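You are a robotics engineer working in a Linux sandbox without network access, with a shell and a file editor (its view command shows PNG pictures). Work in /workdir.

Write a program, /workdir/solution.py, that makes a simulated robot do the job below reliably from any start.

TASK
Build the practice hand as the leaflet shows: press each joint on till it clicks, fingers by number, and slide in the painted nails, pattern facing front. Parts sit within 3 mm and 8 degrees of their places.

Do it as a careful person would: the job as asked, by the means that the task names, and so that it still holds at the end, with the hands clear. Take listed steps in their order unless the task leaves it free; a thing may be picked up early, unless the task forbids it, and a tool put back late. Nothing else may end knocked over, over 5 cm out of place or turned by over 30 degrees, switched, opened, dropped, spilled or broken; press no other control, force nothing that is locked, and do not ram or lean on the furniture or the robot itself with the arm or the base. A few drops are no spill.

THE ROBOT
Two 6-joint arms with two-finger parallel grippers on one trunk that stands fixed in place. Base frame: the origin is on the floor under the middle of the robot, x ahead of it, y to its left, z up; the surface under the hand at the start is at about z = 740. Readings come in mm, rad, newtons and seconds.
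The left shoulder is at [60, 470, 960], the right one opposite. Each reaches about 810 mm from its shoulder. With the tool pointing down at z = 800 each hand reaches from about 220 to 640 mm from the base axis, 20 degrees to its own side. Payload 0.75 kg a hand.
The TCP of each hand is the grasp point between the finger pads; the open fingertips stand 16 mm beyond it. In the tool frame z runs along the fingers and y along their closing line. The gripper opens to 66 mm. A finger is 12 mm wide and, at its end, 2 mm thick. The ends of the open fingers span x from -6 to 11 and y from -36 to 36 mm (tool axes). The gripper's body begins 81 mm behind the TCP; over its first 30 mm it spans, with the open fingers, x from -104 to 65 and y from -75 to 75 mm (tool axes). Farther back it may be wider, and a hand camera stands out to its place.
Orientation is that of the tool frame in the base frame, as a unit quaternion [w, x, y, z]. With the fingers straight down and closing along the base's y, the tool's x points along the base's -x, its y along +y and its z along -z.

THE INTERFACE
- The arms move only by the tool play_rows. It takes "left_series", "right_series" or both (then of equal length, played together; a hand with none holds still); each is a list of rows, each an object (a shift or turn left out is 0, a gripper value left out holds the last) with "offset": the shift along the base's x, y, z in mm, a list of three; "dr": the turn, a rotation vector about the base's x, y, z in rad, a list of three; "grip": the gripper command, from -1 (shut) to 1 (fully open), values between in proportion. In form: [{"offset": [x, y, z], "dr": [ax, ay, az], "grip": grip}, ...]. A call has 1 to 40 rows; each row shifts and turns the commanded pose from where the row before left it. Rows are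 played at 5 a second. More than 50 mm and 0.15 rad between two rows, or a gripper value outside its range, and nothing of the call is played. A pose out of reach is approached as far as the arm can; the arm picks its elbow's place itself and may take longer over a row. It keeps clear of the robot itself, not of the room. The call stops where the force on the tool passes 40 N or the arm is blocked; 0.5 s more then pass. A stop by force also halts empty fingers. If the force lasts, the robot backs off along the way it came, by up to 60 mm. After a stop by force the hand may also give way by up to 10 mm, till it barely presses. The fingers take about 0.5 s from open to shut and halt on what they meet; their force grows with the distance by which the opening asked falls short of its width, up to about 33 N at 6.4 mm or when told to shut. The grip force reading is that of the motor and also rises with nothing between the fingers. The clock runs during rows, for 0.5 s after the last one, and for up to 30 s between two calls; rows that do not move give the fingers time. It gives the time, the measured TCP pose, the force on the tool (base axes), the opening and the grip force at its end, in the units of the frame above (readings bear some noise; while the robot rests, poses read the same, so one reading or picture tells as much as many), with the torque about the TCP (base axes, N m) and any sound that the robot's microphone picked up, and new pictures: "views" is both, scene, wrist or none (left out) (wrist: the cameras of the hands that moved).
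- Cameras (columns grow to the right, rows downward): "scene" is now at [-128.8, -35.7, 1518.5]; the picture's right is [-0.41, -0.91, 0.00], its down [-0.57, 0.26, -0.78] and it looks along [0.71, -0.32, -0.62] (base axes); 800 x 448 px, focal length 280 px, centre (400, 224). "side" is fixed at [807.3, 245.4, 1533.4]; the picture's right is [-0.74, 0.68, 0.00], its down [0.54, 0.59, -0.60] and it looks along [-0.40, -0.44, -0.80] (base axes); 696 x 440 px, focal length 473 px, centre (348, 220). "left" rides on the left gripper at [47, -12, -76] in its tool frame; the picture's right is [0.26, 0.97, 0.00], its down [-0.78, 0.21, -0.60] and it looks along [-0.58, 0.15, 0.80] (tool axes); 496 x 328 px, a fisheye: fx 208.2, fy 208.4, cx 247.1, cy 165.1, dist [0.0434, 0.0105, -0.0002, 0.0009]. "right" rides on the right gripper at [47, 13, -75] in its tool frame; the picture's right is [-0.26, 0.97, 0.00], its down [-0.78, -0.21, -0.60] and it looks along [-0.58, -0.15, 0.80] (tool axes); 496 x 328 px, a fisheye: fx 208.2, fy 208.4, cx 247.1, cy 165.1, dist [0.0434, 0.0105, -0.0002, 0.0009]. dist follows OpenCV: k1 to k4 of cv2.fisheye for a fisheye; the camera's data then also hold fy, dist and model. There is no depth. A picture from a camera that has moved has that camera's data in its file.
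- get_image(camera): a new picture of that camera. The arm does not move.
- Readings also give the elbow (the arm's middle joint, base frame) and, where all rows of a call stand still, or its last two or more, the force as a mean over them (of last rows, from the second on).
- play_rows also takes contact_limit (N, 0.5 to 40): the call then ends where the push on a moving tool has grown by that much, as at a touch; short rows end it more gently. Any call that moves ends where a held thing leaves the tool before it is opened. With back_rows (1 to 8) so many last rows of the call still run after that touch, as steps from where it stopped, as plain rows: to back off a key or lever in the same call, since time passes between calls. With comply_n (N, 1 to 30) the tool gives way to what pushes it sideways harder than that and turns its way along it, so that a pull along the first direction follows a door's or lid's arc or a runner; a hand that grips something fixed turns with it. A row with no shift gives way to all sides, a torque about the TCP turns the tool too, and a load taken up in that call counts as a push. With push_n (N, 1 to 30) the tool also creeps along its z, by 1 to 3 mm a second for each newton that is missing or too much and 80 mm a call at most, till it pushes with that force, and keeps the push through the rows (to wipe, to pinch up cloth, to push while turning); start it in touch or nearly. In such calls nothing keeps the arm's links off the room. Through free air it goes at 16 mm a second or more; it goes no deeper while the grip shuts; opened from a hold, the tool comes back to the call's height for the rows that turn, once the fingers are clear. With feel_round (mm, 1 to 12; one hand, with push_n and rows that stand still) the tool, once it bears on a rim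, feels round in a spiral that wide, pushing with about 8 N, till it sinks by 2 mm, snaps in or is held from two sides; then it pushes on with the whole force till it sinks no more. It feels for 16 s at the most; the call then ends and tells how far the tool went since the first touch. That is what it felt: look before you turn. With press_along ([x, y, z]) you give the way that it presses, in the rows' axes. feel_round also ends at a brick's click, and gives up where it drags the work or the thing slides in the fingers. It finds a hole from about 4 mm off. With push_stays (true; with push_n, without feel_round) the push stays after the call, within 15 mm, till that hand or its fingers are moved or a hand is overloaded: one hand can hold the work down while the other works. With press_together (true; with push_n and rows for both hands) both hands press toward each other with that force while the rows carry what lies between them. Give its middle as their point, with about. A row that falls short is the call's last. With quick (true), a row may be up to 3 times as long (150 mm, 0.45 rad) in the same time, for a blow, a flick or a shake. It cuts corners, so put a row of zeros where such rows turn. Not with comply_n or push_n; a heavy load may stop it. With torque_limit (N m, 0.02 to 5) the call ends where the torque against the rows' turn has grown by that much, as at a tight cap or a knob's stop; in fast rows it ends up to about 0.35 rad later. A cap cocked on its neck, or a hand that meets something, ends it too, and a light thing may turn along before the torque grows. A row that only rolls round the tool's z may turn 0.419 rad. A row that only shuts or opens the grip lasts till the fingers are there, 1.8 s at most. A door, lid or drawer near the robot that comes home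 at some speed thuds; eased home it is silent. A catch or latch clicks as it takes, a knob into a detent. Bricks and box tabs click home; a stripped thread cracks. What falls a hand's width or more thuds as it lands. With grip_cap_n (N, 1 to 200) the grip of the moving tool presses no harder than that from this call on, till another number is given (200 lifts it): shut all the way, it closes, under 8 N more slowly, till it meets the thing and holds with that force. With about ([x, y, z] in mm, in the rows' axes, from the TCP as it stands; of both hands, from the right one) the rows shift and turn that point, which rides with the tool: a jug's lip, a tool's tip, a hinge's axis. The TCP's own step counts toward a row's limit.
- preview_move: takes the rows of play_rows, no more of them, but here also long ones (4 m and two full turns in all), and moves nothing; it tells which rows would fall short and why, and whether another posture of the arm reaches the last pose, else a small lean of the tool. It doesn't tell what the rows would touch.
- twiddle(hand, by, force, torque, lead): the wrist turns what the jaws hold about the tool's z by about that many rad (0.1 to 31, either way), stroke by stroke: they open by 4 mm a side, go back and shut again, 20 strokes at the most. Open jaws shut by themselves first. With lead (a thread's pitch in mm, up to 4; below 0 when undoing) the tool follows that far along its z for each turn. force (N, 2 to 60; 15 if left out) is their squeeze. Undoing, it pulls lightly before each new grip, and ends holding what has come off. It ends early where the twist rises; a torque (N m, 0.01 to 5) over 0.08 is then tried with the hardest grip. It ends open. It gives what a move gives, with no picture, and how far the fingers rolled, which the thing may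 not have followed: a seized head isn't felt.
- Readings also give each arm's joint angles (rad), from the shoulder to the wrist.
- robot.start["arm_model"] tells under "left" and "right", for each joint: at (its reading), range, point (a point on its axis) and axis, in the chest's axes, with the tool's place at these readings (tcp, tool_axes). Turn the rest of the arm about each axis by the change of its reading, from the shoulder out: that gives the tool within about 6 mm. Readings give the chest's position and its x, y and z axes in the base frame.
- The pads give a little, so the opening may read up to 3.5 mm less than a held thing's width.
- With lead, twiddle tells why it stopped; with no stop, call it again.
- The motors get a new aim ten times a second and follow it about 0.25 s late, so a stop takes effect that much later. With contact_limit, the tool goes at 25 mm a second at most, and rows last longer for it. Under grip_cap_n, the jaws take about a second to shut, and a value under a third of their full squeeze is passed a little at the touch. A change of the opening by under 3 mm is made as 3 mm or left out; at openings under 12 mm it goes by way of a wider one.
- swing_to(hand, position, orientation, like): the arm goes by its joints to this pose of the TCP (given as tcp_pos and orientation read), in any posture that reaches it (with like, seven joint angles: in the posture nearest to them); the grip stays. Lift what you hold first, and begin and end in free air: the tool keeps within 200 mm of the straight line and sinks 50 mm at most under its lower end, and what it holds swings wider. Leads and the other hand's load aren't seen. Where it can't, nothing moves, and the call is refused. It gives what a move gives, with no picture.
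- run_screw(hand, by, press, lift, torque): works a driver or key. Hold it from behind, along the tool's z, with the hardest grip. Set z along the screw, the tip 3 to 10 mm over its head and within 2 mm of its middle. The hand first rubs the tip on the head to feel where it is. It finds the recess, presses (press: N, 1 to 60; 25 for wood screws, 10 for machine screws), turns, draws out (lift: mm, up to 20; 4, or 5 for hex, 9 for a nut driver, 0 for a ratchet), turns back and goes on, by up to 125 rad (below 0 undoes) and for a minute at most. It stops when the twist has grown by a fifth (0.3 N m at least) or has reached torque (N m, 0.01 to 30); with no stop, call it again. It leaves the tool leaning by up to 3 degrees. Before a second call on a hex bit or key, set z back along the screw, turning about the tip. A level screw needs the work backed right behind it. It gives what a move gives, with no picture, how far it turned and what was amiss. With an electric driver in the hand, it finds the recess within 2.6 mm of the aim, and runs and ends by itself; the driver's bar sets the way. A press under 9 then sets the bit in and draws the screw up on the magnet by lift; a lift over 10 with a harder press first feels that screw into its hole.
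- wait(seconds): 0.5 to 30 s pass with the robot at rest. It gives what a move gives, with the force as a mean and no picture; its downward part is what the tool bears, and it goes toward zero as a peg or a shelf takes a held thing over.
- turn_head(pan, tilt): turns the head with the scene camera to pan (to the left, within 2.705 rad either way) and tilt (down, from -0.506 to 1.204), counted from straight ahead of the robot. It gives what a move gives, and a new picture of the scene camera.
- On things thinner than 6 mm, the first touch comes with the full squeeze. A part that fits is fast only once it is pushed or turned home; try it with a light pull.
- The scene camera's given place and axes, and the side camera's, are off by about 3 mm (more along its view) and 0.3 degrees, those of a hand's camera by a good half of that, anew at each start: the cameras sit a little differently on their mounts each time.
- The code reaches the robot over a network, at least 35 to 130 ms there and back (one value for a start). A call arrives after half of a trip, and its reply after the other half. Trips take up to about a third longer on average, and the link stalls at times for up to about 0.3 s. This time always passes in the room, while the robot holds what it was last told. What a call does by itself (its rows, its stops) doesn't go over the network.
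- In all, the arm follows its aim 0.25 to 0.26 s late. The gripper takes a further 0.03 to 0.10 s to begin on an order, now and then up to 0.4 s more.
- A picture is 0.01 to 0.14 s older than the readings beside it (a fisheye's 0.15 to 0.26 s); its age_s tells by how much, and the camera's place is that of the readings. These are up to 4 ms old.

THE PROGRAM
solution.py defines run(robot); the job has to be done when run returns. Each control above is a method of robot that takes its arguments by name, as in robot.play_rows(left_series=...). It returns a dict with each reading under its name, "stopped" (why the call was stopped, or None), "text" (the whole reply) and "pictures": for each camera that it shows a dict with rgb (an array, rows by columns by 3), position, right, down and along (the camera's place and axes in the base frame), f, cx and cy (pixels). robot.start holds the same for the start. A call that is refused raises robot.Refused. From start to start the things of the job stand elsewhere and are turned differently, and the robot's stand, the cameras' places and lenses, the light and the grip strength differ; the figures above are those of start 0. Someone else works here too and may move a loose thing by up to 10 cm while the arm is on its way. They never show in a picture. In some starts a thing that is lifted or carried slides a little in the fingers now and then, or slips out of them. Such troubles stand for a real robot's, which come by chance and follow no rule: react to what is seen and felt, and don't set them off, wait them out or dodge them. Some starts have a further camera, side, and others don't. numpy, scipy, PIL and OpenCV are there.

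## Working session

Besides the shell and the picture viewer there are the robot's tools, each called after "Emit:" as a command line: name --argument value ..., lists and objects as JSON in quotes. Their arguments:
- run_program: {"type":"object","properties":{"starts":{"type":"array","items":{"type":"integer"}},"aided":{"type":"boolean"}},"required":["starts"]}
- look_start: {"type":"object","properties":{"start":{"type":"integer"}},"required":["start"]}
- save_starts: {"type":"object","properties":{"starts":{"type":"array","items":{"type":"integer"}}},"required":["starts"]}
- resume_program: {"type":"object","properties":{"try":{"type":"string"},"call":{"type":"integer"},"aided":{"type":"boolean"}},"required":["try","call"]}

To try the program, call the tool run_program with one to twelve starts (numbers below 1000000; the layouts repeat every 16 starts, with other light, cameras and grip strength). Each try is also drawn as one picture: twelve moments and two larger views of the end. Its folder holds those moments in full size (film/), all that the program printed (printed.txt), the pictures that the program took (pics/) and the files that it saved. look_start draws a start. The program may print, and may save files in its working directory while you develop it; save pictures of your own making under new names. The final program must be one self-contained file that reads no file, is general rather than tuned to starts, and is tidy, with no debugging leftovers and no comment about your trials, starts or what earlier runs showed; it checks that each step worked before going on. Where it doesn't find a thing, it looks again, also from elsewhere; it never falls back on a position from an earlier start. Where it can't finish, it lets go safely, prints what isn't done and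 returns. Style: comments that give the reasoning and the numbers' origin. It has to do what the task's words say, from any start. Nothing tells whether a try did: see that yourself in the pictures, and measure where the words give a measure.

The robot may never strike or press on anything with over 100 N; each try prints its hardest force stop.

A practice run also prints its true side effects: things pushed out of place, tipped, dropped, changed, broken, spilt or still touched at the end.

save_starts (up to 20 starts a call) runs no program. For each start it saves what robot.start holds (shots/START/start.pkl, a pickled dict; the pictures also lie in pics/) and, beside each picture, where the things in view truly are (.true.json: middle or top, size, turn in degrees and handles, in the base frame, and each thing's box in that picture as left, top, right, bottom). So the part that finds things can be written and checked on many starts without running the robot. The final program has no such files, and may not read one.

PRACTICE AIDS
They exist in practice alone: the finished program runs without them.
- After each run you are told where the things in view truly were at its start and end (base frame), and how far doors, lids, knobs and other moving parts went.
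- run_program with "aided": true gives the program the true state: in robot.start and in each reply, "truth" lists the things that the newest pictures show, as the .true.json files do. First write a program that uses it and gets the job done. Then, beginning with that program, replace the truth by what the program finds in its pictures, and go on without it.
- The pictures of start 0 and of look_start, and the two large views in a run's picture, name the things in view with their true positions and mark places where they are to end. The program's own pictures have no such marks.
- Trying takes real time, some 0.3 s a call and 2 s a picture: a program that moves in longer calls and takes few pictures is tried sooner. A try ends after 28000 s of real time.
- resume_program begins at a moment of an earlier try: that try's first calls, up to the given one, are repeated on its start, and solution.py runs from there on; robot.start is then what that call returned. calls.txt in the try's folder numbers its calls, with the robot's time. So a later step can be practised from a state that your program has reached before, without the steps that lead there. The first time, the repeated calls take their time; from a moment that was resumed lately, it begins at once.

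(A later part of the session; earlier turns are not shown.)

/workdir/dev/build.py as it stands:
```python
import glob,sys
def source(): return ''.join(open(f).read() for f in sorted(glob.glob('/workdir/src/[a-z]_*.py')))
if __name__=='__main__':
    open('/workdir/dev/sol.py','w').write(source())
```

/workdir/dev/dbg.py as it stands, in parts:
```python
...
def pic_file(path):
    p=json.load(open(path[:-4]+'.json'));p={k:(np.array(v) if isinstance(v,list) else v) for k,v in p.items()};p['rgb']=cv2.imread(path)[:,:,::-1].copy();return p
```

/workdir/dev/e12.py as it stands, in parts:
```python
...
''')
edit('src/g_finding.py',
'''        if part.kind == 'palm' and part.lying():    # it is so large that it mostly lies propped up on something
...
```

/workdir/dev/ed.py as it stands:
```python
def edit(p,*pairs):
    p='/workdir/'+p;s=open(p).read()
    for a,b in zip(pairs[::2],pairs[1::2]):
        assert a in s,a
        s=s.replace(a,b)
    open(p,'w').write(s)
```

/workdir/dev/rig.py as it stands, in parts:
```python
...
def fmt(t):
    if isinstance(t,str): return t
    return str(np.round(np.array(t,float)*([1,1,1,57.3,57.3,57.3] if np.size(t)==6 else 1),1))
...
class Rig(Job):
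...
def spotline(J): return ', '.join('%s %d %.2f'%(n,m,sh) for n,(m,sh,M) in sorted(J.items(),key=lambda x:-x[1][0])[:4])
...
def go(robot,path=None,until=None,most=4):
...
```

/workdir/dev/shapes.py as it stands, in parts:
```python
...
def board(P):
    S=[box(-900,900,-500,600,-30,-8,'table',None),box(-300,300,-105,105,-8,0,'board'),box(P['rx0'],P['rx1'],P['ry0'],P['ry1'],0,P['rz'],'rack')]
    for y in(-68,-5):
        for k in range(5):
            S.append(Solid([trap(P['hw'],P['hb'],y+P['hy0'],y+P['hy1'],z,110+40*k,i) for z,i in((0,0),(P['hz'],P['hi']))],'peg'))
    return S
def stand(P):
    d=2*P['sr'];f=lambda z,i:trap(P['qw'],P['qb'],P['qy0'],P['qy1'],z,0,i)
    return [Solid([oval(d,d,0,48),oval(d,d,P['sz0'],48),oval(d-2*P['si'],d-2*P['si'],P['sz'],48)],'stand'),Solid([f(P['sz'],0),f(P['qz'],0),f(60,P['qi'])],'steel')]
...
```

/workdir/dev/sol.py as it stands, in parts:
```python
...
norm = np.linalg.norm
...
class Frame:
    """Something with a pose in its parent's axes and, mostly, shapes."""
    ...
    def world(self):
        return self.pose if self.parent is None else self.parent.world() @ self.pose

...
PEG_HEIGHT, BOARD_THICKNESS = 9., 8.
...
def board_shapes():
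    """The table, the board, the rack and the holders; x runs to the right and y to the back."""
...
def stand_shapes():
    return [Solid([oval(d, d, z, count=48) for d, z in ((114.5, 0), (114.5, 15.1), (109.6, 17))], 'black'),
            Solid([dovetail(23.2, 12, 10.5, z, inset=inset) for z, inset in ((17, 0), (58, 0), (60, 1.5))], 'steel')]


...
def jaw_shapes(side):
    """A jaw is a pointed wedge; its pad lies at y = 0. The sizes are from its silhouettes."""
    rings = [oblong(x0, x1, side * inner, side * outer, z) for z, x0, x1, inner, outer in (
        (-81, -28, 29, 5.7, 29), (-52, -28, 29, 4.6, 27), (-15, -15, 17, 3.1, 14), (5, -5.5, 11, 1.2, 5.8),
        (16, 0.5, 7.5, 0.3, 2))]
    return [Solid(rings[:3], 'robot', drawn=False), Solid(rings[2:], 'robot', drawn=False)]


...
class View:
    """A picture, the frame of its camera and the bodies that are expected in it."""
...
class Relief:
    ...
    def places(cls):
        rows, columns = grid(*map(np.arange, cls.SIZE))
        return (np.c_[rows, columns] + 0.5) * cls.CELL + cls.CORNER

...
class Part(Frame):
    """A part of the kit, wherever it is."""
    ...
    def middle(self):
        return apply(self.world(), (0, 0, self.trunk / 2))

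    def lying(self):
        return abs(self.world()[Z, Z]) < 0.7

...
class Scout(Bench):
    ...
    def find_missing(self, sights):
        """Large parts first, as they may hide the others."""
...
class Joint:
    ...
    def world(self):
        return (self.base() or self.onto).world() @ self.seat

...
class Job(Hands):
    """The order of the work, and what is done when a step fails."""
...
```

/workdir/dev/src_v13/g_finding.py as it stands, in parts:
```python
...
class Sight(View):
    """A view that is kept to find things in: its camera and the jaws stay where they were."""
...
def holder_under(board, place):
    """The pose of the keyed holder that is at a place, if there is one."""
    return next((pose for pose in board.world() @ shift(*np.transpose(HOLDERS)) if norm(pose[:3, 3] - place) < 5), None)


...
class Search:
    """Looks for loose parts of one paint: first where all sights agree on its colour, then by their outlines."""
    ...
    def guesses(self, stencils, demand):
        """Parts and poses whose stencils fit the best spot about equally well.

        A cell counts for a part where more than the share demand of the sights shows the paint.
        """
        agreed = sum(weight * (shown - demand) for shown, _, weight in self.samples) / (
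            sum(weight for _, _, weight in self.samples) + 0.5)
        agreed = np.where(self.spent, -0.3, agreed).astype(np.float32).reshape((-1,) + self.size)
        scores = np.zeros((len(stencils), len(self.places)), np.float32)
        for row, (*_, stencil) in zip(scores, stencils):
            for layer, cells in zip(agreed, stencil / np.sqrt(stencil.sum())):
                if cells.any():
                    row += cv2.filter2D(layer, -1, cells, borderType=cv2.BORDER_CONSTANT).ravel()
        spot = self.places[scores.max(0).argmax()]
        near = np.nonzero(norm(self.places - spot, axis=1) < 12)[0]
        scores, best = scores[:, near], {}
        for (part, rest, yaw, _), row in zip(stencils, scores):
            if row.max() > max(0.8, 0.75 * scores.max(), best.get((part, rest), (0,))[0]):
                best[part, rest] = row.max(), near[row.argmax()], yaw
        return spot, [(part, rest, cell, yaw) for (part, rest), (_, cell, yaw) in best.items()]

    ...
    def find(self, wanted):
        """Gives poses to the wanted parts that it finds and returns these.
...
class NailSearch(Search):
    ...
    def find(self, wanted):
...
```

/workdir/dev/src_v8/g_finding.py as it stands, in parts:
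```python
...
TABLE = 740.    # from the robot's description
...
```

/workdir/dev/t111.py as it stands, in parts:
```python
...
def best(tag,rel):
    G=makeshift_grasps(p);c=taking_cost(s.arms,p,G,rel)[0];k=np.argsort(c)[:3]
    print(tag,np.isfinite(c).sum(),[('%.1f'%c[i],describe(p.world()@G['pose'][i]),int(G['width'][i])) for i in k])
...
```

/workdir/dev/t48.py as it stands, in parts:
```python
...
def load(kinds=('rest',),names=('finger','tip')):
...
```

```bash
cd /workdir && sed -n 95,236p src/b_shapes.py && ls runs/077_start129/pics | head -8 && cat runs/077_start129/pics/$(ls runs/077_start129/pics | grep json | sed -n 8p) && sed -n 1,12p runs/077_start129/calls.txt | cut -c1-200; wc -l runs/077_start129/calls.txt; cat dev/t146.py | head -40; cat dev/sheet.py
```

```text
    def cloud(self, pitch):
        """Points on its solids, leaving out those as large as the board."""
        if pitch not in self.clouds:
            self.clouds[pitch] = np.vstack([solid.cloud(pitch) for solid in self.solids if solid.radius < 250])
        return self.clouds[pitch]

    def world(self):
        return self.pose if self.parent is None else self.parent.world() @ self.pose

    def chain(self):
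        return [self] + (self.parent.chain() if self.parent else [])

    def attach(self, parent):
        """Rides with another parent from now on, without moving."""
        pose = self.world()
        self.pose, self.parent = (pose if parent is None else inv(parent.world()) @ pose), parent


def oval(width, depth, z, power=2., x=0., count=24):
    """A level ring; the higher the power, the squarer it is."""
    angle = (np.arange(count) + 0.5) * 2 * np.pi / count
    ring = np.c_[np.cos(angle), np.sin(angle)]
    # The corners stand out a little, so that the polygon is as wide as the oval on average.
    ring = np.sign(ring) * np.abs(ring) ** (2 / power) * [width / 2, depth / 2] / np.cos(np.pi / count) ** 0.66
    return np.c_[ring + [x, 0], np.full(count, z)]


def dovetail(front, back, depth, z, x=0., y=0., inset=0.):
    """The keyed cross-section of all pegs and holes: wide side to the front."""
    a, b, d = front / 2 - 1.3 * inset, back / 2 - 0.75 * inset, depth / 2 - inset
    return np.array([[-a, -d, z], [a, -d, z], [b, d, z], [-b, d, z]]) + [x, y, 0]


def oblong(x0, x1, y0, y1, z):
    return [[x0, y0, z], [x1, y0, z], [x1, y1, z], [x0, y1, z]]


def block(x0, x1, y0, y1, z0, z1, paint, drawn=True):
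    return Solid([oblong(x0, x1, y0, y1, z0), oblong(x0, x1, y0, y1, z1)], paint, drawn=drawn)


# The kit. Each part's origin is the middle of its foot, with z up and y to the back.
# The sizes are those of the product, measured in close pictures of its parts.
COLOUR = {1: 'grey', 2: 'orange', 3: 'blue', 4: 'pink', 5: 'purple'}    # of label and nail, from the leaflet
FINGER_LENGTH = {1: 27.8, 2: 43.7, 3: 52.5, 4: 47.7, 5: 34.6}           # without the peg
PALM_SEAT = {1: (-73.2, 0., 52.1), **{n: ((n - 3.5) * 25.5, 0., 85.1) for n in (2, 3, 4, 5)}}
POCKET = shift(0, -4.1, 14)                                             # a nail's seat in its tip
CUFF_HOLE = 25.2, 16.3, 12.5                                            # wide at the front and the back; deep
PEG_HEIGHT, BOARD_THICKNESS = 9., 8.
TABLE = 740.                                                            # from the robot's description
# The board's fittings, from its middle: two rows of keyed holders, for fingers and for tips, and the nails' rack.
HOLDERS = [(110. + 40 * k, y, 0.) for y in (-68., -5.) for k in range(5)]
RACK_SLOTS = [(110. + 40 * k, 62., 2.) for k in range(5)]


def peg(x, z):
    rings = [dovetail(9, 5.1, 6.4, z + up, x, 0, inset) for up, inset in ((0, 0), (7.2, 0), (PEG_HEIGHT, 0.9))]
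    return Solid(rings, 'white')


def board_shapes():
    """The table, the board, the rack and the holders; x runs to the right and y to the back."""
    holders = [Solid([dovetail(7.8, 3.9, 5.1, z, x, y) for z in (2.5, 6.1)], 'white', ends=(False, True))
               for x, y, _ in HOLDERS]
    holders.append(block(-178.4, -162.4, 40, 50, 0, 10, 'white', drawn=False))    # the palm's
    return [block(-900, 900, -500, 600, -30, -BOARD_THICKNESS, 'table', drawn=False),
            block(-299.1, 299.1, -104.8, 104.3, -BOARD_THICKNESS, 0, 'board'),
            block(93.2, 287, 53.1, 73, 0, 11.6, 'white')] + holders


def stand_shapes():
    return [Solid([oval(d, d, z, count=48) for d, z in ((114.5, 0), (114.5, 15.1), (109.6, 17))], 'black'),
            Solid([dovetail(23.2, 12, 10.5, z, inset=inset) for z, inset in ((17, 0), (58, 0), (60, 1.5))], 'steel')]


def cuff_shapes():
    rings = [oval(57.1 - inset, 41.3 - inset, z, 2.24, count=36)
             for z, inset in ((0, 1.8), (1.8, 0), (20, 0), (21.7, 1.8))]
    return [Solid(rings, 'green'), Mark(dovetail(*CUFF_HOLE, 21.7), UP, 'hole', 'green'),
            Mark(dovetail(*CUFF_HOLE, 0)[::-1], -UP, 'hole', 'green')]


def label(x, y, z, radius, n, bend=1e4):
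    """The numbered dot on a front that curves back with the radius bend."""
    angle = np.arange(20) * np.pi / 10
    round_by = radius * np.cos(angle) / bend
    points = np.c_[x + bend * np.sin(round_by), y + bend * (1 - np.cos(round_by)), z + radius * np.sin(angle)]
    return Mark(points, np.c_[np.sin(round_by), -np.cos(round_by), 0 * angle], COLOUR[n] if n > 1 else 'white', 'skin')


def palm_shapes():
    rings = [oval(*ring, count=32) for ring in (
        (54, 36.9, 0, 2), (56.2, 37.3, 11.4, 2), (91, 31.6, 41.3, 3.6), (100.6, 27, 62.4, 4.4),
        (102.6, 25.2, 81.7, 4.4), (99.7, 21.4, 85.1, 4.4))]
    ball = [oval(32.1, 29.4, 21.8, x=-33.9), oval(21.6, 20.5, 38.4, x=-67), oval(20.7, 19.8, 52.1, x=-73.2)]
    return ([Solid(rings[1:], 'skin', ends=(False, True)), Solid(rings[:2], 'skin', ends=(True, False)),
             Solid(ball, 'skin', ends=(False, True)), label(-62.2, -13.6, 38.2, 5.9, 1)]
            + [peg(x, z) for x, _, z in PALM_SEAT.values()]
            + [label(PALM_SEAT[n][0], -13.8, 74.6, 5.9, n) for n in (2, 3, 4, 5)])


def socket():
    return Mark(dovetail(11.3, 7, 7.6, 0)[::-1], -UP, 'hole', 'skin')


def finger_shapes(n):
    length = FINGER_LENGTH[n]
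    return [Solid([oval(18.5, 17.8, 0, 2.15), oval(17.7, 16.6, length, 2.15)], 'skin'), peg(0, length), socket(),
            label(0, -9.3, 0.55 * length, 6, n, bend=9.4)]


def tip_shapes():
    def behind_bed(width, depth, y, z):
        """The part of an oval that lies behind the nail bed, which is flat at y = -2."""
        start = -np.arcsin(((2 + y) / (depth / 2)) ** (2.7 / 2))
        angle = np.linspace(start, np.pi - start, 15)
        ring = np.c_[np.cos(angle), np.sin(angle)]
        return np.c_[np.sign(ring) * np.abs(ring) ** (2 / 2.7) * [width / 2, depth / 2] + [0, y], np.full(15, z)]

    return [Solid([oval(*ring, 2.7) for ring in ((17.2, 16.9, 0), (17.8, 17.5, 11), (18.4, 17.5, 23.4))], 'skin'),
            Solid([behind_bed(*ring) for ring in ((18.4, 17.5, 0, 23.4), (17, 16.4, 0, 29), (13.7, 12.4, 0.3, 33),
                                                  (8.6, 6.9, 0.6, 35.3))], 'skin', ends=(False, True)), socket(),
            Mark(np.roll(oblong(-7.1, 7.1, -6.2, -3.5, 23.4), 1, 0), (0, -0.6, 0.8), 'hole', 'skin', False)]


def nail_shapes(n):
    """A shell that is hollow behind, in three strips; its foot is rounded and its free end tapers."""
    def section(x):
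        foot, top = {5.9: (3.9, 21.5), 4.75: (0.7, 38)}.get(abs(x), (0, 38))
        return [[x, 1.6 * (x / 6) ** 2 + y, z] for y, z in ((-0.95, foot), (-0.65, foot), (-0.65, top), (-0.95, top))]

    return [Solid([section(x) for x in strip], COLOUR[n], (strip[0] < -2, strip[2] > 2))
            for strip in ((-5.9, -4.75, -2), (-2, 0, 2), (2, 4.75, 5.9))]


def jaw_shapes(side):
    """A jaw is a pointed wedge; its pad lies at y = 0. The sizes are from its silhouettes."""
    rings = [oblong(x0, x1, side * inner, side * outer, z) for z, x0, x1, inner, outer in (
        (-81, -28, 29, 5.7, 29), (-52, -28, 29, 4.6, 27), (-15, -15, 17, 3.1, 14), (5, -5.5, 11, 1.2, 5.8),
        (16, 0.5, 7.5, 0.3, 2))]
    return [Solid(rings[:3], 'robot', drawn=False), Solid(rings[2:], 'robot', drawn=False)]
000_left.json
000_left.png
000_right.json
000_right.png
000_scene.json
000_scene.png
000_side.json
000_side.png
{"position": [440.2, -258.0, 974.3], "right": [0.6682, 0.7425, -0.0466], "down": [0.6822, -0.5865, 0.4366], "along": [0.2968, -0.3235, -0.8984], "f": 208.2, "cx": 247.1, "cy": 165.1, "fy": 208.4, "dist": [0.0434, 0.0105, -0.0002, 0.0009], "model": "fisheye", "age_s": 0.242}1 2.9 s play_rows
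2 6.3 s play_rows
3 7.5 s turn_head
4 11.5 s play_rows
5 12.3 s play_rows
6 15.3 s play_rows
7 16.1 s play_rows
8 20.2 s play_rows
9 21.1 s play_rows
10 25.8 s play_rows
11 26.6 s play_rows
12 30.6 s play_rows
1306 runs/077_start129/calls.txt
from rig import *
import sys
os.chdir('/workdir/dev')
def traces(run):
    out=[]
    with open(f'/workdir/runs/{run}/trace.pkl','rb') as f:
        while True:
            try: out.append(pickle.load(f))
            except EOFError: return out
sol.note=lambda *a: print('    ',*[fmt(t) for t in a])
def sight(job,run,file,cam):
    p=pic_file(f'/workdir/runs/{run}/{file}');arm=[a for a in job.arms if a.hand in file][0]
    v=View(p,Frame(cam),job.bodies() if hasattr(job,'bodies') else [])
    return job.sight(v,arm.tints)
if __name__=='__main__':
    run='073_start107';job=load_state(run+'/s0549.pkl')
    print(sorted(os.listdir(f'/workdir/runs/{run}/pics'))[-12:])
    for n,tag,V in traces(run):
        if n in(513,516): print(n,tag,[v[0] for v in V])
import sys,glob,re,cv2,numpy as np
run=sys.argv[1];a,b=int(sys.argv[2]),int(sys.argv[3]);step=int(sys.argv[4]) if len(sys.argv)>4 else 1
F=sorted([(int(re.match(r'(\d+)_',f.split('/')[-1])[1]),f) for f in glob.glob('/workdir/runs/%s/pics/*.png'%run)])
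F=[(n,f) for n,f in F if a<=n<=b][::step];cols=int(sys.argv[5]) if len(sys.argv)>5 else 8
w=1984//cols;h=w*328//496;T=[]
for n,f in F:
    im=cv2.resize(cv2.imread(f),(w,h),interpolation=cv2.INTER_AREA);cv2.putText(im,'%d%s'%(n,f.split('_')[-1][0]),(2,14),0,.5,(0,255,255),1);T.append(im)
T+=[T[0]*0]*(-len(T)%cols)
cv2.imwrite('/workdir/v/a.png',np.vstack([np.hstack(T[i:i+cols]) for i in range(0,len(T),cols)]));print(len(F))
```

```bash
cd /workdir && sed -n 120,302p src/c_vision.py
```

```text
                edges = shape.outline(eye)
                if not len(edges):
                    continue
                start, end = shape.points[edges[:, 0]], shape.points[edges[:, 1]]
                length = self.focal[0] * np.arccos(np.clip((unit(start - eye) * unit(end - eye)).sum(1), -1, 1))
                length = np.minimum(length, np.sqrt(60 * length))    # long straight edges need few points
                run = np.r_[0, np.cumsum(length)]
                pitch = np.clip(run[-1] / 16, 1, gap)
                at = np.arange(pitch / 2, run[-1], pitch)
                edge = np.searchsorted(run, at) - 1
                local = start[edge] + (end - start)[edge] * ((at - run[edge]) / length[edge])[:, None]
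                paints = (shape.inner, shape.outer) if isinstance(shape, Mark) else (-1, -1)
                found.append((local, apply(seen, local), unit((end - start)[edge]) @ seen[:3, :3].T,
                              np.tile([number, self.bodies.index(body), *paints], (len(at), 1))))
        if not found:
            return None
        local, point, tangent, tag = map(np.concatenate, zip(*found))
        keep = self.inside(self.project(point)) & (point[:, Z] > 10) & (norm(point, axis=1) > 30)
        local, point, tangent, tag = local[keep], point[keep], tangent[keep], tag[keep]
        pixel, distance = self.project(point), norm(point, axis=1)
        normal = unit(self.project(point + 0.01 * tangent) - pixel)[:, ::-1] * [1, -1]
        rays = np.vstack([unit(point), self.rays(pixel + 1.2 * normal), self.rays(pixel - 1.2 * normal)])
        depth, paint, owner = (a.reshape(3, -1) for a in self.cast(rays))
        mark = tag[:, 2] >= 0
        inner, outer = np.where(mark, tag[:, 2], paint[1]), np.where(mark, tag[:, 3], paint[2])
        keep = depth[0] > distance - np.where(mark, 1.5, 0.3)
        # Leave out what grazes something in front, and edges between equal paints.
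        in_front = (owner[1:] != tag[:, 1]) & (depth[1:] < distance - 6)
        keep &= ~(in_front & (paint[1:] != INK['table']) & (paint[1:] != INK['board'])).any(0)
        keep &= (inner != outer) | (np.abs(depth[1] - depth[2]) > 12) & (inner == INK['skin'])
        if not keep.any():
            return None
        own = owner[1:] == tag[:, 1]
        outward = np.where(own[0] == own[1], np.sign(depth[1] - depth[2]), own[1] * 2 - 1) * ~mark
        found = {'local': local, 'pixel': pixel, 'normal': normal, 'body': tag[:, 0], 'outward': outward,
                 'doubt': np.hypot(1, 0.4 * self.focal[0] / distance),    # the shapes are true to about 0.2 mm
                 'probe': PROBE[inner, outer], 'vague': VAGUE[inner, outer],
                 'hue': TELLING_HUE[np.where(outward > 0, outer, inner)]}
        return {name: values[keep] for name, values in found.items()}

    def find_edges(self, outline, reach):
        """Offset along each normal (px) of the best edge within reach, and how much it counts."""
        offsets = np.arange(-reach - 1.5, reach + 1.6, 0.5)
        normal = outline['normal'][:, None]
        across = outline['pixel'][:, None] + normal * offsets[:, None]
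        colour = sum(cv2.remap(self.image, (across + k * normal[..., ::-1] * [1, -1]).astype(np.float32), None,
                               cv2.INTER_CUBIC, borderMode=cv2.BORDER_REPLICATE) for k in (-1, 0, 1)) / 3
        colour = np.maximum(colour, 1) / np.exp(np.insert(self.tint, 1, 0))
        level = colour.mean((1, 2), keepdims=True)
        # Steps count against the light round them, but less in the dark (under 25 of 255), where grain makes them.
        light = colour ** GAMMA / (colour ** GAMMA).mean((1, 2), keepdims=True) * level / (level + 25)
        rise = (light[:, 4:] + light[:, 3:-1] - light[:, 1:-3] - light[:, :-4]) / (2 * GAMMA)
        slope = (rise * outline['probe'][:, None]).sum(2)
        slope = np.where(outline['vague'][:, None], np.abs(slope), slope)
        # What lies behind a part may have any colour; failing a clear edge, any step counts where its paint ends.
        painted = np.pad(shows(hue_of(colour), outline['hue'][:, None]) * 1, ((0, 0), (2, 2)), 'edge')
        ends = (painted[:, :-8] - painted[:, 8:]) * outline['outward'][:, None] > 0
        failing = ends.any(1) & (slope.max(1) < 0.06)
        slope[failing] = (0.4 * norm(rise, axis=2) * cv2.dilate(np.uint8(ends), np.ones((1, 5))))[failing]
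        middle, offsets = slope[:, 1:-1], offsets[3:-3]
        peak = (middle >= slope[:, :-2]) & (middle > slope[:, 2:])
        score = peak * np.minimum(middle, 0.15 + 0.2 * middle) * np.exp(-0.5 * (offsets / reach) ** 2)
        best = score.argmax(1)
        before, top, after = (slope[np.arange(len(best)), best + k] for k in range(3))
        # A step of 2.5 % may be grain; from 8.5 % on it counts in full. A parabola gives the fraction of a pixel.
        weight = np.clip((top - 0.025) / 0.06, 0, 1) * (score.max(1) > 0) * np.where(outline['vague'], 0.3, 1)
        offset = offsets[best] + 0.25 * (before - after) / np.minimum(before - 2 * top + after, -1e-9)
        return np.where(weight > 0, offset, 0), weight

    def best_shift(self, outline, reach):
        """The shift of the whole outline (px) that lays it on the most edges."""
        stride = 2 if reach > 12 else 1
        image = cv2.GaussianBlur(self.image, (0, 0), 0.6 + 0.6 * stride)
        level = cv2.blur(image.mean(2), (7, 7))[..., None] + 25
        slopes = np.dstack([cv2.Sobel(image, cv2.CV_32F, *d) / level for d in ((1, 0), (0, 1))]) * (1 + stride) / 6
        slopes = np.pad(slopes, ((reach, reach), (reach, reach), (0, 0)))
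        steps = np.arange(-reach, reach + 1, stride)
        votes = np.zeros((len(steps), len(steps)))
        sure = ~outline['vague']
        for (u, v), normal, probe in zip(np.round(outline['pixel'][sure]).astype(int), outline['normal'][sure],
                                         outline['probe'][sure]):
            window = slopes[v:v + 2 * reach + 1:stride, u:u + 2 * reach + 1:stride]
            votes += np.clip(window @ np.outer(normal, probe).ravel(), -0.05, 0.12)
        votes -= 0.1 * max(votes.max(), 1e-6) * (steps ** 2 + steps[:, None] ** 2) / reach ** 2
        row, column = np.unravel_index(votes.argmax(), votes.shape)
        return steps[[column, row]]

    def equations(self, outline, bodies, goal, frames):
        """How each outline point moves with each frame's pose and each body's swelling; how far its goal is (px)."""
        camera = self.frame.world()
        placed = np.array([body.world() for body in bodies])[outline['body']]
        world = np.einsum('nij,nj->ni', placed[:, :3, :3], outline['local']) + placed[:, :3, 3]
        point = apply(inv(camera), world)
        pixel, normal = self.project(point), outline['normal']
        slope = np.stack([((self.project(point + 0.01 * e) - pixel) * normal).sum(1) / 0.01 for e in np.eye(3)], 1)
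        slope = slope @ camera[:3, :3].T
        columns = []
        for frame in frames:
            sign = np.array([(frame in body.chain()) - (frame in self.frame.chain()) for body in bodies])
            pose = frame.world()
            columns.append(np.c_[slope @ pose[:3, :3], np.cross(world - pose[:3, 3], slope) @ pose[:3, :3]]
                           * sign[outline['body'], None])
        columns.append(np.eye(len(bodies))[outline['body']] * outline['outward'][:, None])
        return np.hstack(columns), ((goal - pixel) * normal).sum(1)


def spread(mm, degrees, axes=np.eye(4)):
    """Inverse covariance of a pose that is known to so many mm and degrees (one number or one for each axis).

    With axes, the pose itself, the numbers count in its parent's axes instead of its own.
    """
    turned = np.kron(np.eye(2), axes[:3, :3])
    return turned.T @ np.diag(1 / np.r_[np.broadcast_to(mm, 3), rad(np.broadcast_to(degrees, 3))] ** 2) @ turned


def sliding(mm, degrees):
    """What is known of a thing that may have slid and turned so far on a level top."""
    return spread((mm, mm, 0.02), (0.02, 0.02, degrees))


class Fit:
    """Moves frames till the outlines of bodies lie on the edges in the views.

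    free gives each frame that may move the inverse covariance of its present pose, or of its home. Edges are
    sought within each of reaches (px) in turn, after a shift of the whole outline by up to search (px). Blur
    makes a body look some 0.3 px wider or narrower; that is fitted too, or it would pass for distance.
    """

    def __init__(self, views, bodies, free, reaches=(5, 3, 2), search=0):
        self.frames, self.bodies = list(free), list(bodies)
        before = [frame.pose if frame.home is None else frame.home for frame in self.frames]
        prior = block_diag(*free.values(), np.eye(len(bodies)) / 0.3 ** 2)
        self.swelling = np.zeros(len(bodies))
        for stage, reach in enumerate(reaches):
            matches = []
            for view in views:
                outline = view.outline(self.bodies)
                if outline:
                    if search and not stage:
                        outline['pixel'] += view.best_shift(outline, search)
                    offset, weight = view.find_edges(outline, reach)
                    matches.append((view, outline, outline['pixel'] + outline['normal'] * offset[:, None], weight))
            for k in range(5):
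                self.normal = prior.copy()
                pull = -prior @ np.concatenate([untwist(inv(b) @ f.pose) for b, f in zip(before, self.frames)]
                                               + [self.swelling])
                scale = max(0.45, 0.3 * reach * 0.7 ** k)    # px; wider misses count less and less
                self.hits, self.tried = np.zeros((2, len(self.bodies)))
                self.marks = 0      # points of marks that were found, less those that weren't
                self.misses = []    # px, of the edges that were found
                self.matched = []   # for each point, faint edges included, whether it lies on its edge
                for view, outline, goal, weight in matches:
                    slopes, miss = view.equations(outline, self.bodies, goal, self.frames)
                    miss -= self.swelling[outline['body']] * outline['outward']
                    doubt = scale * outline['doubt']
                    trust = weight / (2 * doubt) ** 2 / (1 + (miss / doubt) ** 2 * bool(k or stage))
                    self.normal += (slopes.T * trust) @ slopes
                    pull += slopes.T @ (trust * miss)
                    sure = ~outline['vague']
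                    self.misses += list(miss[sure & (weight > 0)])
                    hit = (weight > 0) & (np.abs(miss) < 0.8 * outline['doubt'])
                    self.matched += list(hit)
                    np.add.at(self.tried, outline['body'], sure)
                    np.add.at(self.hits, outline['body'], sure & hit)
                    self.marks += (2 * hit - 1)[sure & (outline['outward'] == 0)].sum()
                change = np.linalg.solve(self.normal, pull)
                self.swelling += change[6 * len(free):]
                for frame, six in zip(self.frames, change[:6 * len(free)].reshape(-1, 6)):
                    frame.pose = frame.pose @ twist(six)

    def share(self, body=None):
        """The part of a body's outline (or of all) that lies on edges."""
        pick = slice(None) if body is None else self.bodies.index(body)
        return np.sum(self.hits[pick]) / max(np.sum(self.tried[pick]), 1)

    def merit(self):
        """For comparing guesses: the outline that is found less that which isn't; marks tell the most."""
        return 2 * self.hits.sum() - self.tried.sum() + 2 * self.marks

    def information(self, frame):
        """The inverse covariance of a frame's fitted pose, whatever the others' are."""
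        i = 6 * self.frames.index(frame)
        return np.linalg.inv(np.linalg.inv(self.normal)[i:i + 6, i:i + 6])
```

Emit:
save_starts --starts '[129]'

```text
shots/129: start.pkl, pics/000_scene.true.json, pics/000_right.true.json, pics/000_left.true.json, pics/000_side.true.json
```

```bash
cd /workdir && python dev/build.py >/dev/null && cat > solution.py <<'E'
import sys; sys.path.insert(0,'/workdir/dev')
from rig import *
def run(robot):
    def fm(s,sights):
        S=[(v.file,v.frame.pose,[b.pose for b in v.fixtures[2:]],v.tint) for v in sights]
        pickle.dump((S,s.board.pose,s.stand.pose,[(p.name,p.world()) for p in s.parts],[(p.name,p.pose) for p in s.missing]),open('f%04d.pk'%s.robot.n,'wb'))
        Job.find_missing(s,sights)
        for p in s.parts: print(p.name,np.round(p.middle()),p.lying())
        raise SystemError('done')
    Rig.find_missing=fm
    go(robot,until='cuff')
E
python - <<'E'
import json
d=json.load(open('/workdir/shots/129/pics/000_side.true.json'))
for t in (d if isinstance(d,list) else d.get('things',d)): print({k:v for k,v in t.items() if k in('name','centre','yaw_deg','size','turn')})
E
```

```text
{'name': 'wrist cuff', 'centre': [487.0, 82.0, 759.0], 'size': [57.0, 42.0, 22.0]}
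{'name': 'painted nail', 'centre': [605.0, -238.0, 769.0], 'size': [12.0, 2.0, 38.0]}
{'name': 'painted nail', 'centre': [605.0, -318.0, 769.0], 'size': [12.0, 2.0, 38.0]}
{'name': 'painted nail', 'centre': [605.0, -198.0, 769.0], 'size': [12.0, 2.0, 38.0]}
{'name': 'painted nail', 'centre': [605.0, -158.0, 769.0], 'size': [12.0, 2.0, 38.0]}
{'name': 'painted nail', 'centre': [605.0, -278.0, 769.0], 'size': [12.0, 2.0, 38.0]}
{'name': 'practice palm', 'centre': [588.0, 138.0, 795.0], 'size': [135.0, 37.0, 94.0]}
{'name': 'practice thumb', 'centre': [401.0, -277.0, 748.0], 'size': [18.0, 17.0, 37.0]}
{'name': 'practice fingertip', 'centre': [563.0, -163.0, 757.0], 'size': [19.0, 17.0, 36.0]}
{'name': 'practice finger', 'centre': [475.0, -158.0, 774.0], 'size': [18.0, 17.0, 53.0]}
{'name': 'practice fingertip', 'centre': [566.0, -203.0, 757.0], 'size': [19.0, 17.0, 36.0]}
{'name': 'practice finger', 'centre': [475.0, -318.0, 779.0], 'size': [18.0, 17.0, 62.0]}
{'name': 'practice fingertip', 'centre': [518.0, -160.0, 757.0], 'size': [19.0, 17.0, 36.0]}
{'name': 'practice finger', 'centre': [475.0, -198.0, 776.0], 'size': [18.0, 17.0, 57.0]}
{'name': 'practice fingertip', 'centre': [488.0, -409.0, 749.0], 'size': [19.0, 17.0, 36.0]}
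{'name': 'practice finger', 'centre': [475.0, -238.0, 770.0], 'size': [18.0, 17.0, 44.0]}
```

Emit:
run_program --starts '[129]'

```text
start 129: the program ran to its end; ended at 91 s after 36 calls; force stops 0; side effects: none; picture: runs/079_start129/film.png
truly, at the start (base frame, mm): wrist cuff middle [487.0, 82.0, 759.0], turned 69.0 degrees; painted nail middle [605.0, -238.0, 769.0], turned -90.0 degrees; painted nail middle [605.0, -318.0, 769.0], turned -90.0 degrees; painted nail middle [605.0, -198.0, 769.0], turned -90.0 degrees; painted nail middle [605.0, -158.0, 769.0], turned -90.0 degrees; painted nail middle [605.0, -278.0, 769.0], turned -90.0 degrees; practice palm middle [588.0, 138.0, 795.0], turned -90.0 degrees; practice thumb middle [401.0, -277.0, 748.0], turned 45.0 degrees; practice fingertip middle [563.0, -163.0, 757.0], turned -52.0 degrees; practice finger middle [475.0, -158.0, 774.0], turned -90.0 degrees; practice fingertip middle [566.0, -203.0, 757.0], turned 164.0 degrees; practice finger middle [475.0, -318.0, 779.0], turned -90.0 degrees; practice fingertip middle [518.0, -160.0, 757.0], turned -142.0 degrees; practice finger middle [475.0, -198.0, 776.0], turned -90.0 degrees; practice fingertip middle [488.0, -409.0, 749.0], turned 53.0 degrees; practice finger middle [475.0, -238.0, 770.0], turned -90.0 degrees
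truly, at the end (base frame, mm): wrist cuff middle [487.0, 82.0, 759.0], turned 69.0 degrees; painted nail middle [605.0, -238.0, 769.0], turned -90.0 degrees; painted nail middle [605.0, -318.0, 769.0], turned -90.0 degrees; painted nail middle [605.0, -198.0, 769.0], turned -90.0 degrees; painted nail middle [605.0, -158.0, 769.0], turned -90.0 degrees; painted nail middle [605.0, -278.0, 769.0], turned -90.0 degrees; practice palm middle [588.0, 138.0, 795.0], turned -90.0 degrees; practice thumb middle [401.0, -277.0, 748.0], turned 45.0 degrees; practice fingertip middle [563.0, -163.0, 757.0], turned -52.0 degrees; practice finger middle [475.0, -158.0, 774.0], turned -90.0 degrees; practice fingertip middle [566.0, -203.0, 757.0], turned 164.0 degrees; practice finger middle [475.0, -318.0, 779.0], turned -90.0 degrees; practice fingertip middle [518.0, -160.0, 757.0], turned -142.0 degrees; practice finger middle [475.0, -198.0, 776.0], turned -90.0 degrees; practice fingertip middle [488.0, -409.0, 749.0], turned 53.0 degrees; practice finger middle [475.0, -238.0, 770.0], turned -90.0 degrees
nail 1 [ 607. -234.  769.] False
nail 2 [ 607. -314.  769.] False
nail 3 [ 607. -194.  769.] False
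nail 4 [ 607. -154.  769.] False
nail 5 [ 607. -274.  769.] False
cuff [489.  87. 759.] False
palm [590. 128. 790.] False
tip [ 490. -404.  750.] True
finger 3 [ 477. -314.  774.] False
tip [ 508. -273.  757.] True
finger 4 [ 477. -194.  772.] False
finger 5 [ 477. -234.  766.] False
tip [ 520. -156.  757.] True
tip [ 565. -159.  757.] True
Traceback (most recent call last):
  File "/workdir/dev/rig.py", line 85, in go
    job.attempt(job.work);job.finish()
    ~~~~~~~~~~~^^^^^^^^^^
  File "/workdir/dev/sol.py", line 2805, in attempt
    step(*arguments)
    ~~~~^^^^^^^^^^^^
  File "/workdir/dev/sol.py", line 2833, in work
    if not self.attempt(self.survey, tries=3):
           ~~~~~~~~~~~~^^^^^^^^^^^^^^^^^^^^^^
  File "/workdir/dev/sol.py", line 2805, in attempt
    step(*arguments)
    ~~~~^^^^^^^^^^^^
  File "/workdir/dev/sol.py", line 2223, in survey
    self.find_missing(sights)
    ~~~~~~~~~~~~~~~~~^^^^^^^^
  File "solution.py", line 9, in fm
    raise SystemError('done')
SystemError: done

calls 36 real 103 s cpu 36
```

```bash
cd /workdir && cp dev/final_4.py solution.py; R=$(ls -d runs/*_start129 | tail -1); echo $R; ls $R; grep -E "spot|found" $R/notes.txt; cat $R/printed.txt
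```

```text
runs/079_start129
calls.pkl
calls.txt
f0036.pk
film
film.png
notes.txt
pics
printed.txt
solution.py
trace.pkl
[36]    spot [490.  88.] cuff 721 0.91
[36] found cuff [489.   87.3 758.8]
[36]    spot [590. 128.] palm 1159 0.79
[36] found palm [590.2 127.7 790.2]
[36]    spot [ 478. -154.] tip -34 0.55, finger 5 -69 0.46, finger 1 -176 0.37
[36]    spot [ 490. -404.] tip 166 0.84, finger 1 99 0.66, finger 5 86 0.63
[36]    spot [ 478. -314.] finger 3 304 0.87, finger 4 112 0.69, finger 2 -109 0.43, finger 5 -113 0.39
[36]    spot [ 508. -274.] tip 195 0.94, finger 1 59 0.61, finger 5 57 0.59
[36]    spot [ 478. -194.] finger 4 364 0.89, finger 3 91 0.66, finger 2 31 0.69, finger 5 -48 0.46
[36]    spot [ 478. -234.] finger 5 316 0.93, finger 1 181 0.69, tip -123 0.54
[36]    spot [ 522. -162.] tip 167 0.80, finger 5 53 0.56, finger 1 49 0.55
[36]    spot [ 782. -202.] tip -113 0.18, finger 5 -116 0.24, finger 1 -117 0.22, finger 4 -143 0.18
[36]    spot [ 562. -166.] tip 182 0.94, finger 1 37 0.57, finger 5 29 0.55
[36] found tip [ 490.1 -403.6  749.7] lying
[36] found finger 3 [ 476.9 -314.1  774.5]
[36] found tip [ 508.2 -273.   757.2] lying
[36] found finger 4 [ 477.  -193.9  771.9]
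[36] found finger 5 [ 476.8 -234.   765.5]
[36] found tip [ 520.  -155.5  757.3] lying
[36] found tip [ 565.  -158.8  757.4] lying
nail 1 [ 607. -234.  769.] False
nail 2 [ 607. -314.  769.] False
nail 3 [ 607. -194.  769.] False
nail 4 [ 607. -154.  769.] False
nail 5 [ 607. -274.  769.] False
cuff [489.  87. 759.] False
palm [590. 128. 790.] False
tip [ 490. -404.  750.] True
finger 3 [ 477. -314.  774.] False
tip [ 508. -273.  757.] True
finger 4 [ 477. -194.  772.] False
finger 5 [ 477. -234.  766.] False
tip [ 520. -156.  757.] True
tip [ 565. -159.  757.] True
Traceback (most recent call last):
  File "/workdir/dev/rig.py", line 85, in go
    job.attempt(job.work);job.finish()
    ~~~~~~~~~~~^^^^^^^^^^
  File "/workdir/dev/sol.py", line 2805, in attempt
    step(*arguments)
    ~~~~^^^^^^^^^^^^
  File "/workdir/dev/sol.py", line 2833, in work
    if not self.attempt(self.survey, tries=3):
           ~~~~~~~~~~~~^^^^^^^^^^^^^^^^^^^^^^
  File "/workdir/dev/sol.py", line 2805, in attempt
    step(*arguments)
    ~~~~^^^^^^^^^^^^
  File "/workdir/dev/sol.py", line 2223, in survey
    self.find_missing(sights)
    ~~~~~~~~~~~~~~~~~^^^^^^^^
  File "solution.py", line 9, in fm
    raise SystemError('done')
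SystemError: done

calls 36 real 103 s cpu 36
```

```bash
cd /workdir && cat > dev/t160.py <<'E'
from rig import *
import sys
sol.note=lambda *a: print('    ',*[fmt(t) for t in a])
def told(s,spot,J): print('   spot',spot,spotline(J))
Search.told=told
def load(run,f):
    S,bp,sp,parts,missing=pickle.load(open(f'/workdir/runs/{run}/{f}','rb'))[:5]
    board=Frame(bp,None,board_shapes());stand=Frame(sp,board,stand_shapes());out=[]
    for file,pose,jaws,*tint in S:
        p=pic_file(f'/workdir/runs/{run}/{file}')
        J=[Frame(j,None,jaw_shapes(side)) for j,side in zip(jaws,(1,-1,1,-1))]
        out.append(Sight(View(p,Frame(pose),[],list(tint)),[board,stand],J,list(tint)*5))
    return out,board,stand,parts,missing
def mk(name,pose):
    k=name.split();p=Part(k[0],int(k[1]) if k[1:] else 0);p.pose=pose;return p
if __name__=='__main__':
    S,board,stand,parts,missing=load('079_start129','f0036.pk')
    known=[mk(*p) for p in parts];wanted=[mk(*p) for p in missing]
    for names in (('cuff',),('palm',),('finger','tip')):
        W=[p for p in wanted if p.name.startswith(names)];t=time.time()
        for p in Search(S,board,stand,known,W[0].paint).find(W): known.append(p);print(p.name,np.round(p.middle()),p.lying())
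        print('t',time.time()-t)
E
python - <<'E'
import sys; sys.path.insert(0,'dev')
from ed import edit
edit('src/g_finding.py',
"""        for (part, rest, yaw, _), row in zip(stencils, scores):
            if row.max() > max(0.8, 0.75 * scores.max(), best.get((part, rest), (0,))[0]):
""",
"""        # On a holder every finger and tip is tried, as a label or a neighbour may hide much of its paint.
        on_holder = holder_under(self.board, np.r_[spot, TABLE + BOARD_THICKNESS]) is not None and scores.max() > 0.8
        for (part, rest, yaw, _), row in zip(stencils, scores):
            if on_holder and part.round and not rest:
                best[part, rest] = 0, near[norm(self.places[near] - spot, axis=1).argmin()], yaw
            elif row.max() > max(0.8, 0.75 * scores.max(), best.get((part, rest), (0,))[0]):
""")
E
(cd dev && python t160.py > /tmp/old.txt 2>&1 &) ; sleep 4; python dev/build.py >/dev/null; cd dev && python t160.py > /tmp/new.txt 2>&1; cat /tmp/old.txt; echo =====; cat /tmp/new.txt; ls /workdir/runs/*/f0*.pk | wc -l
```

```text
Traceback (most recent call last):
  File "/workdir/dev/t160.py", line 17, in <module>
    S,board,stand,parts,missing=load('079_start129','f0036.pk')
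                                ~~~~^^^^^^^^^^^^^^^^^^^^^^^^^^^
  File "/workdir/dev/t160.py", line 10, in load
    p=pic_file(f'/workdir/runs/{run}/{file}')
  File "/workdir/dev/dbg.py", line 36, in pic_file
    p=json.load(open(path[:-4]+'.json'));p={k:(np.array(v) if isinstance(v,list) else v) for k,v in p.items()};p['rgb']=cv2.imread(path)[:,:,::-1].copy();return p
                ~~~~^^^^^^^^^^^^^^^^^^^
FileNotFoundError: [Errno 2] No such file or directory: '/workdir/runs/079_start129/pics/005_right.json'
=====
Traceback (most recent call last):
  File "/workdir/dev/t160.py", line 17, in <module>
    S,board,stand,parts,missing=load('079_start129','f0036.pk')
                                ~~~~^^^^^^^^^^^^^^^^^^^^^^^^^^^
  File "/workdir/dev/t160.py", line 10, in load
    p=pic_file(f'/workdir/runs/{run}/{file}')
  File "/workdir/dev/dbg.py", line 36, in pic_file
    p=json.load(open(path[:-4]+'.json'));p={k:(np.array(v) if isinstance(v,list) else v) for k,v in p.items()};p['rgb']=cv2.imread(path)[:,:,::-1].copy();return p
                ~~~~^^^^^^^^^^^^^^^^^^^
FileNotFoundError: [Errno 2] No such file or directory: '/workdir/runs/079_start129/pics/005_right.json'
94
```

```bash
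cd /workdir && ls runs/077_start129/pics/*.png | sed 's/.*\///' | head -150 | tr '\n' ' '; ls runs/*/f0*.pk | head -40; cp v/b.png v/b_old.png
```

```text
000_left.png 000_right.png 000_scene.png 000_side.png 004_scene.png 006_right.png 009_right.png 011_right.png 014_right.png 017_right.png 020_right.png 022_right.png 025_right.png 028_right.png 032_left.png 034_left.png 037_left.png 040_left.png 042_left.png 046_left.png 049_left.png 053_right.png 056_right.png 058_right.png 061_right.png 063_right.png 066_right.png 068_right.png 072_left.png 075_left.png 077_left.png 079_left.png 082_left.png 084_left.png 088_right.png 090_right.png 094_left.png 096_left.png 1000_left.png 1003_right.png 1005_right.png 1007_right.png 1009_right.png 1011_right.png 1013_right.png 1016_right.png 1018_right.png 1020_right.png 1022_right.png 1024_right.png 1026_right.png 1028_right.png 1030_right.png 1032_right.png 1034_right.png 1036_right.png 1038_right.png 1040_right.png 1042_right.png 1044_right.png 1047_left.png 1049_left.png 104_left.png 1051_left.png 1053_left.png 1055_left.png 1057_left.png 1059_left.png 1063_right.png 1065_right.png 1067_right.png 1069_right.png 1071_right.png 1073_right.png 1075_right.png 1078_left.png 107_left.png 1080_left.png 1082_left.png 1084_left.png 1086_left.png 1088_left.png 1093_right.png 1096_left.png 1099_right.png 1101_right.png 1103_right.png 1105_right.png 1107_right.png 1109_right.png 1111_right.png 1113_right.png 1115_right.png 1117_right.png 1119_right.png 1122_right.png 1124_right.png 1126_right.png 1128_right.png 1130_right.png 1132_right.png 1134_right.png 1136_right.png 1138_right.png 1140_right.png 1143_left.png 1145_left.png 1147_left.png 1149_left.png 1151_left.png 1153_left.png 1155_left.png 1158_right.png 1160_right.png 1162_right.png 1164_right.png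 1166_right.png 1168_right.png 1170_right.png 1173_left.png 1176_left.png 1178_left.png 117_right.png 1180_left.png 1182_left.png 1184_left.png 1189_right.png 1192_left.png 1195_right.png 1197_right.png 1199_right.png 1201_right.png 1203_right.png 1205_right.png 1207_right.png 1209_right.png 1211_right.png 1213_right.png 1215_right.png 1217_right.png 1219_right.png 1221_right.png 1223_right.png 1225_right.png 1227_right.png 1229_right.png 1231_right.png 1233_right.png 1236_right.png 1239_left.png runs/063_start200/f0083.pk
runs/063_start200/f0106.pk
runs/063_start200/f0195.pk
runs/063_start201/f0083.pk
runs/063_start201/f0105.pk
runs/063_start201/f0187.pk
runs/063_start201/f0221.pk
runs/063_start201/f0249.pk
runs/063_start202/f0084.pk
runs/063_start202/f0104.pk
runs/063_start202/f0192.pk
runs/063_start203/f0067.pk
runs/063_start203/f0094.pk
runs/063_start203/f0104.pk
runs/063_start203/f0143.pk
runs/063_start203/f0214.pk
runs/063_start204/f0067.pk
runs/063_start204/f0099.pk
runs/063_start204/f0121.pk
runs/063_start204/f0198.pk
runs/063_start204/f0231.pk
runs/063_start204/f0259.pk
runs/063_start205/f0076.pk
runs/063_start205/f0097.pk
runs/063_start205/f0117.pk
runs/063_start205/f0218.pk
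runs/064_start201/f0187.pk
runs/064_start201/f0261.pk
runs/065_start204/f0198.pk
runs/066_start204/f0067.pk
runs/066_start204/f0098.pk
runs/067_start204/f0098.pk
runs/068_start206/f0150.pk
runs/068_start206/f0172.pk
runs/068_start206/f0230.pk
runs/068_start207/f0146.pk
runs/068_start207/f0169.pk
runs/068_start207/f0210.pk
runs/068_start207/f0250.pk
runs/068_start207/f0317.pk
```

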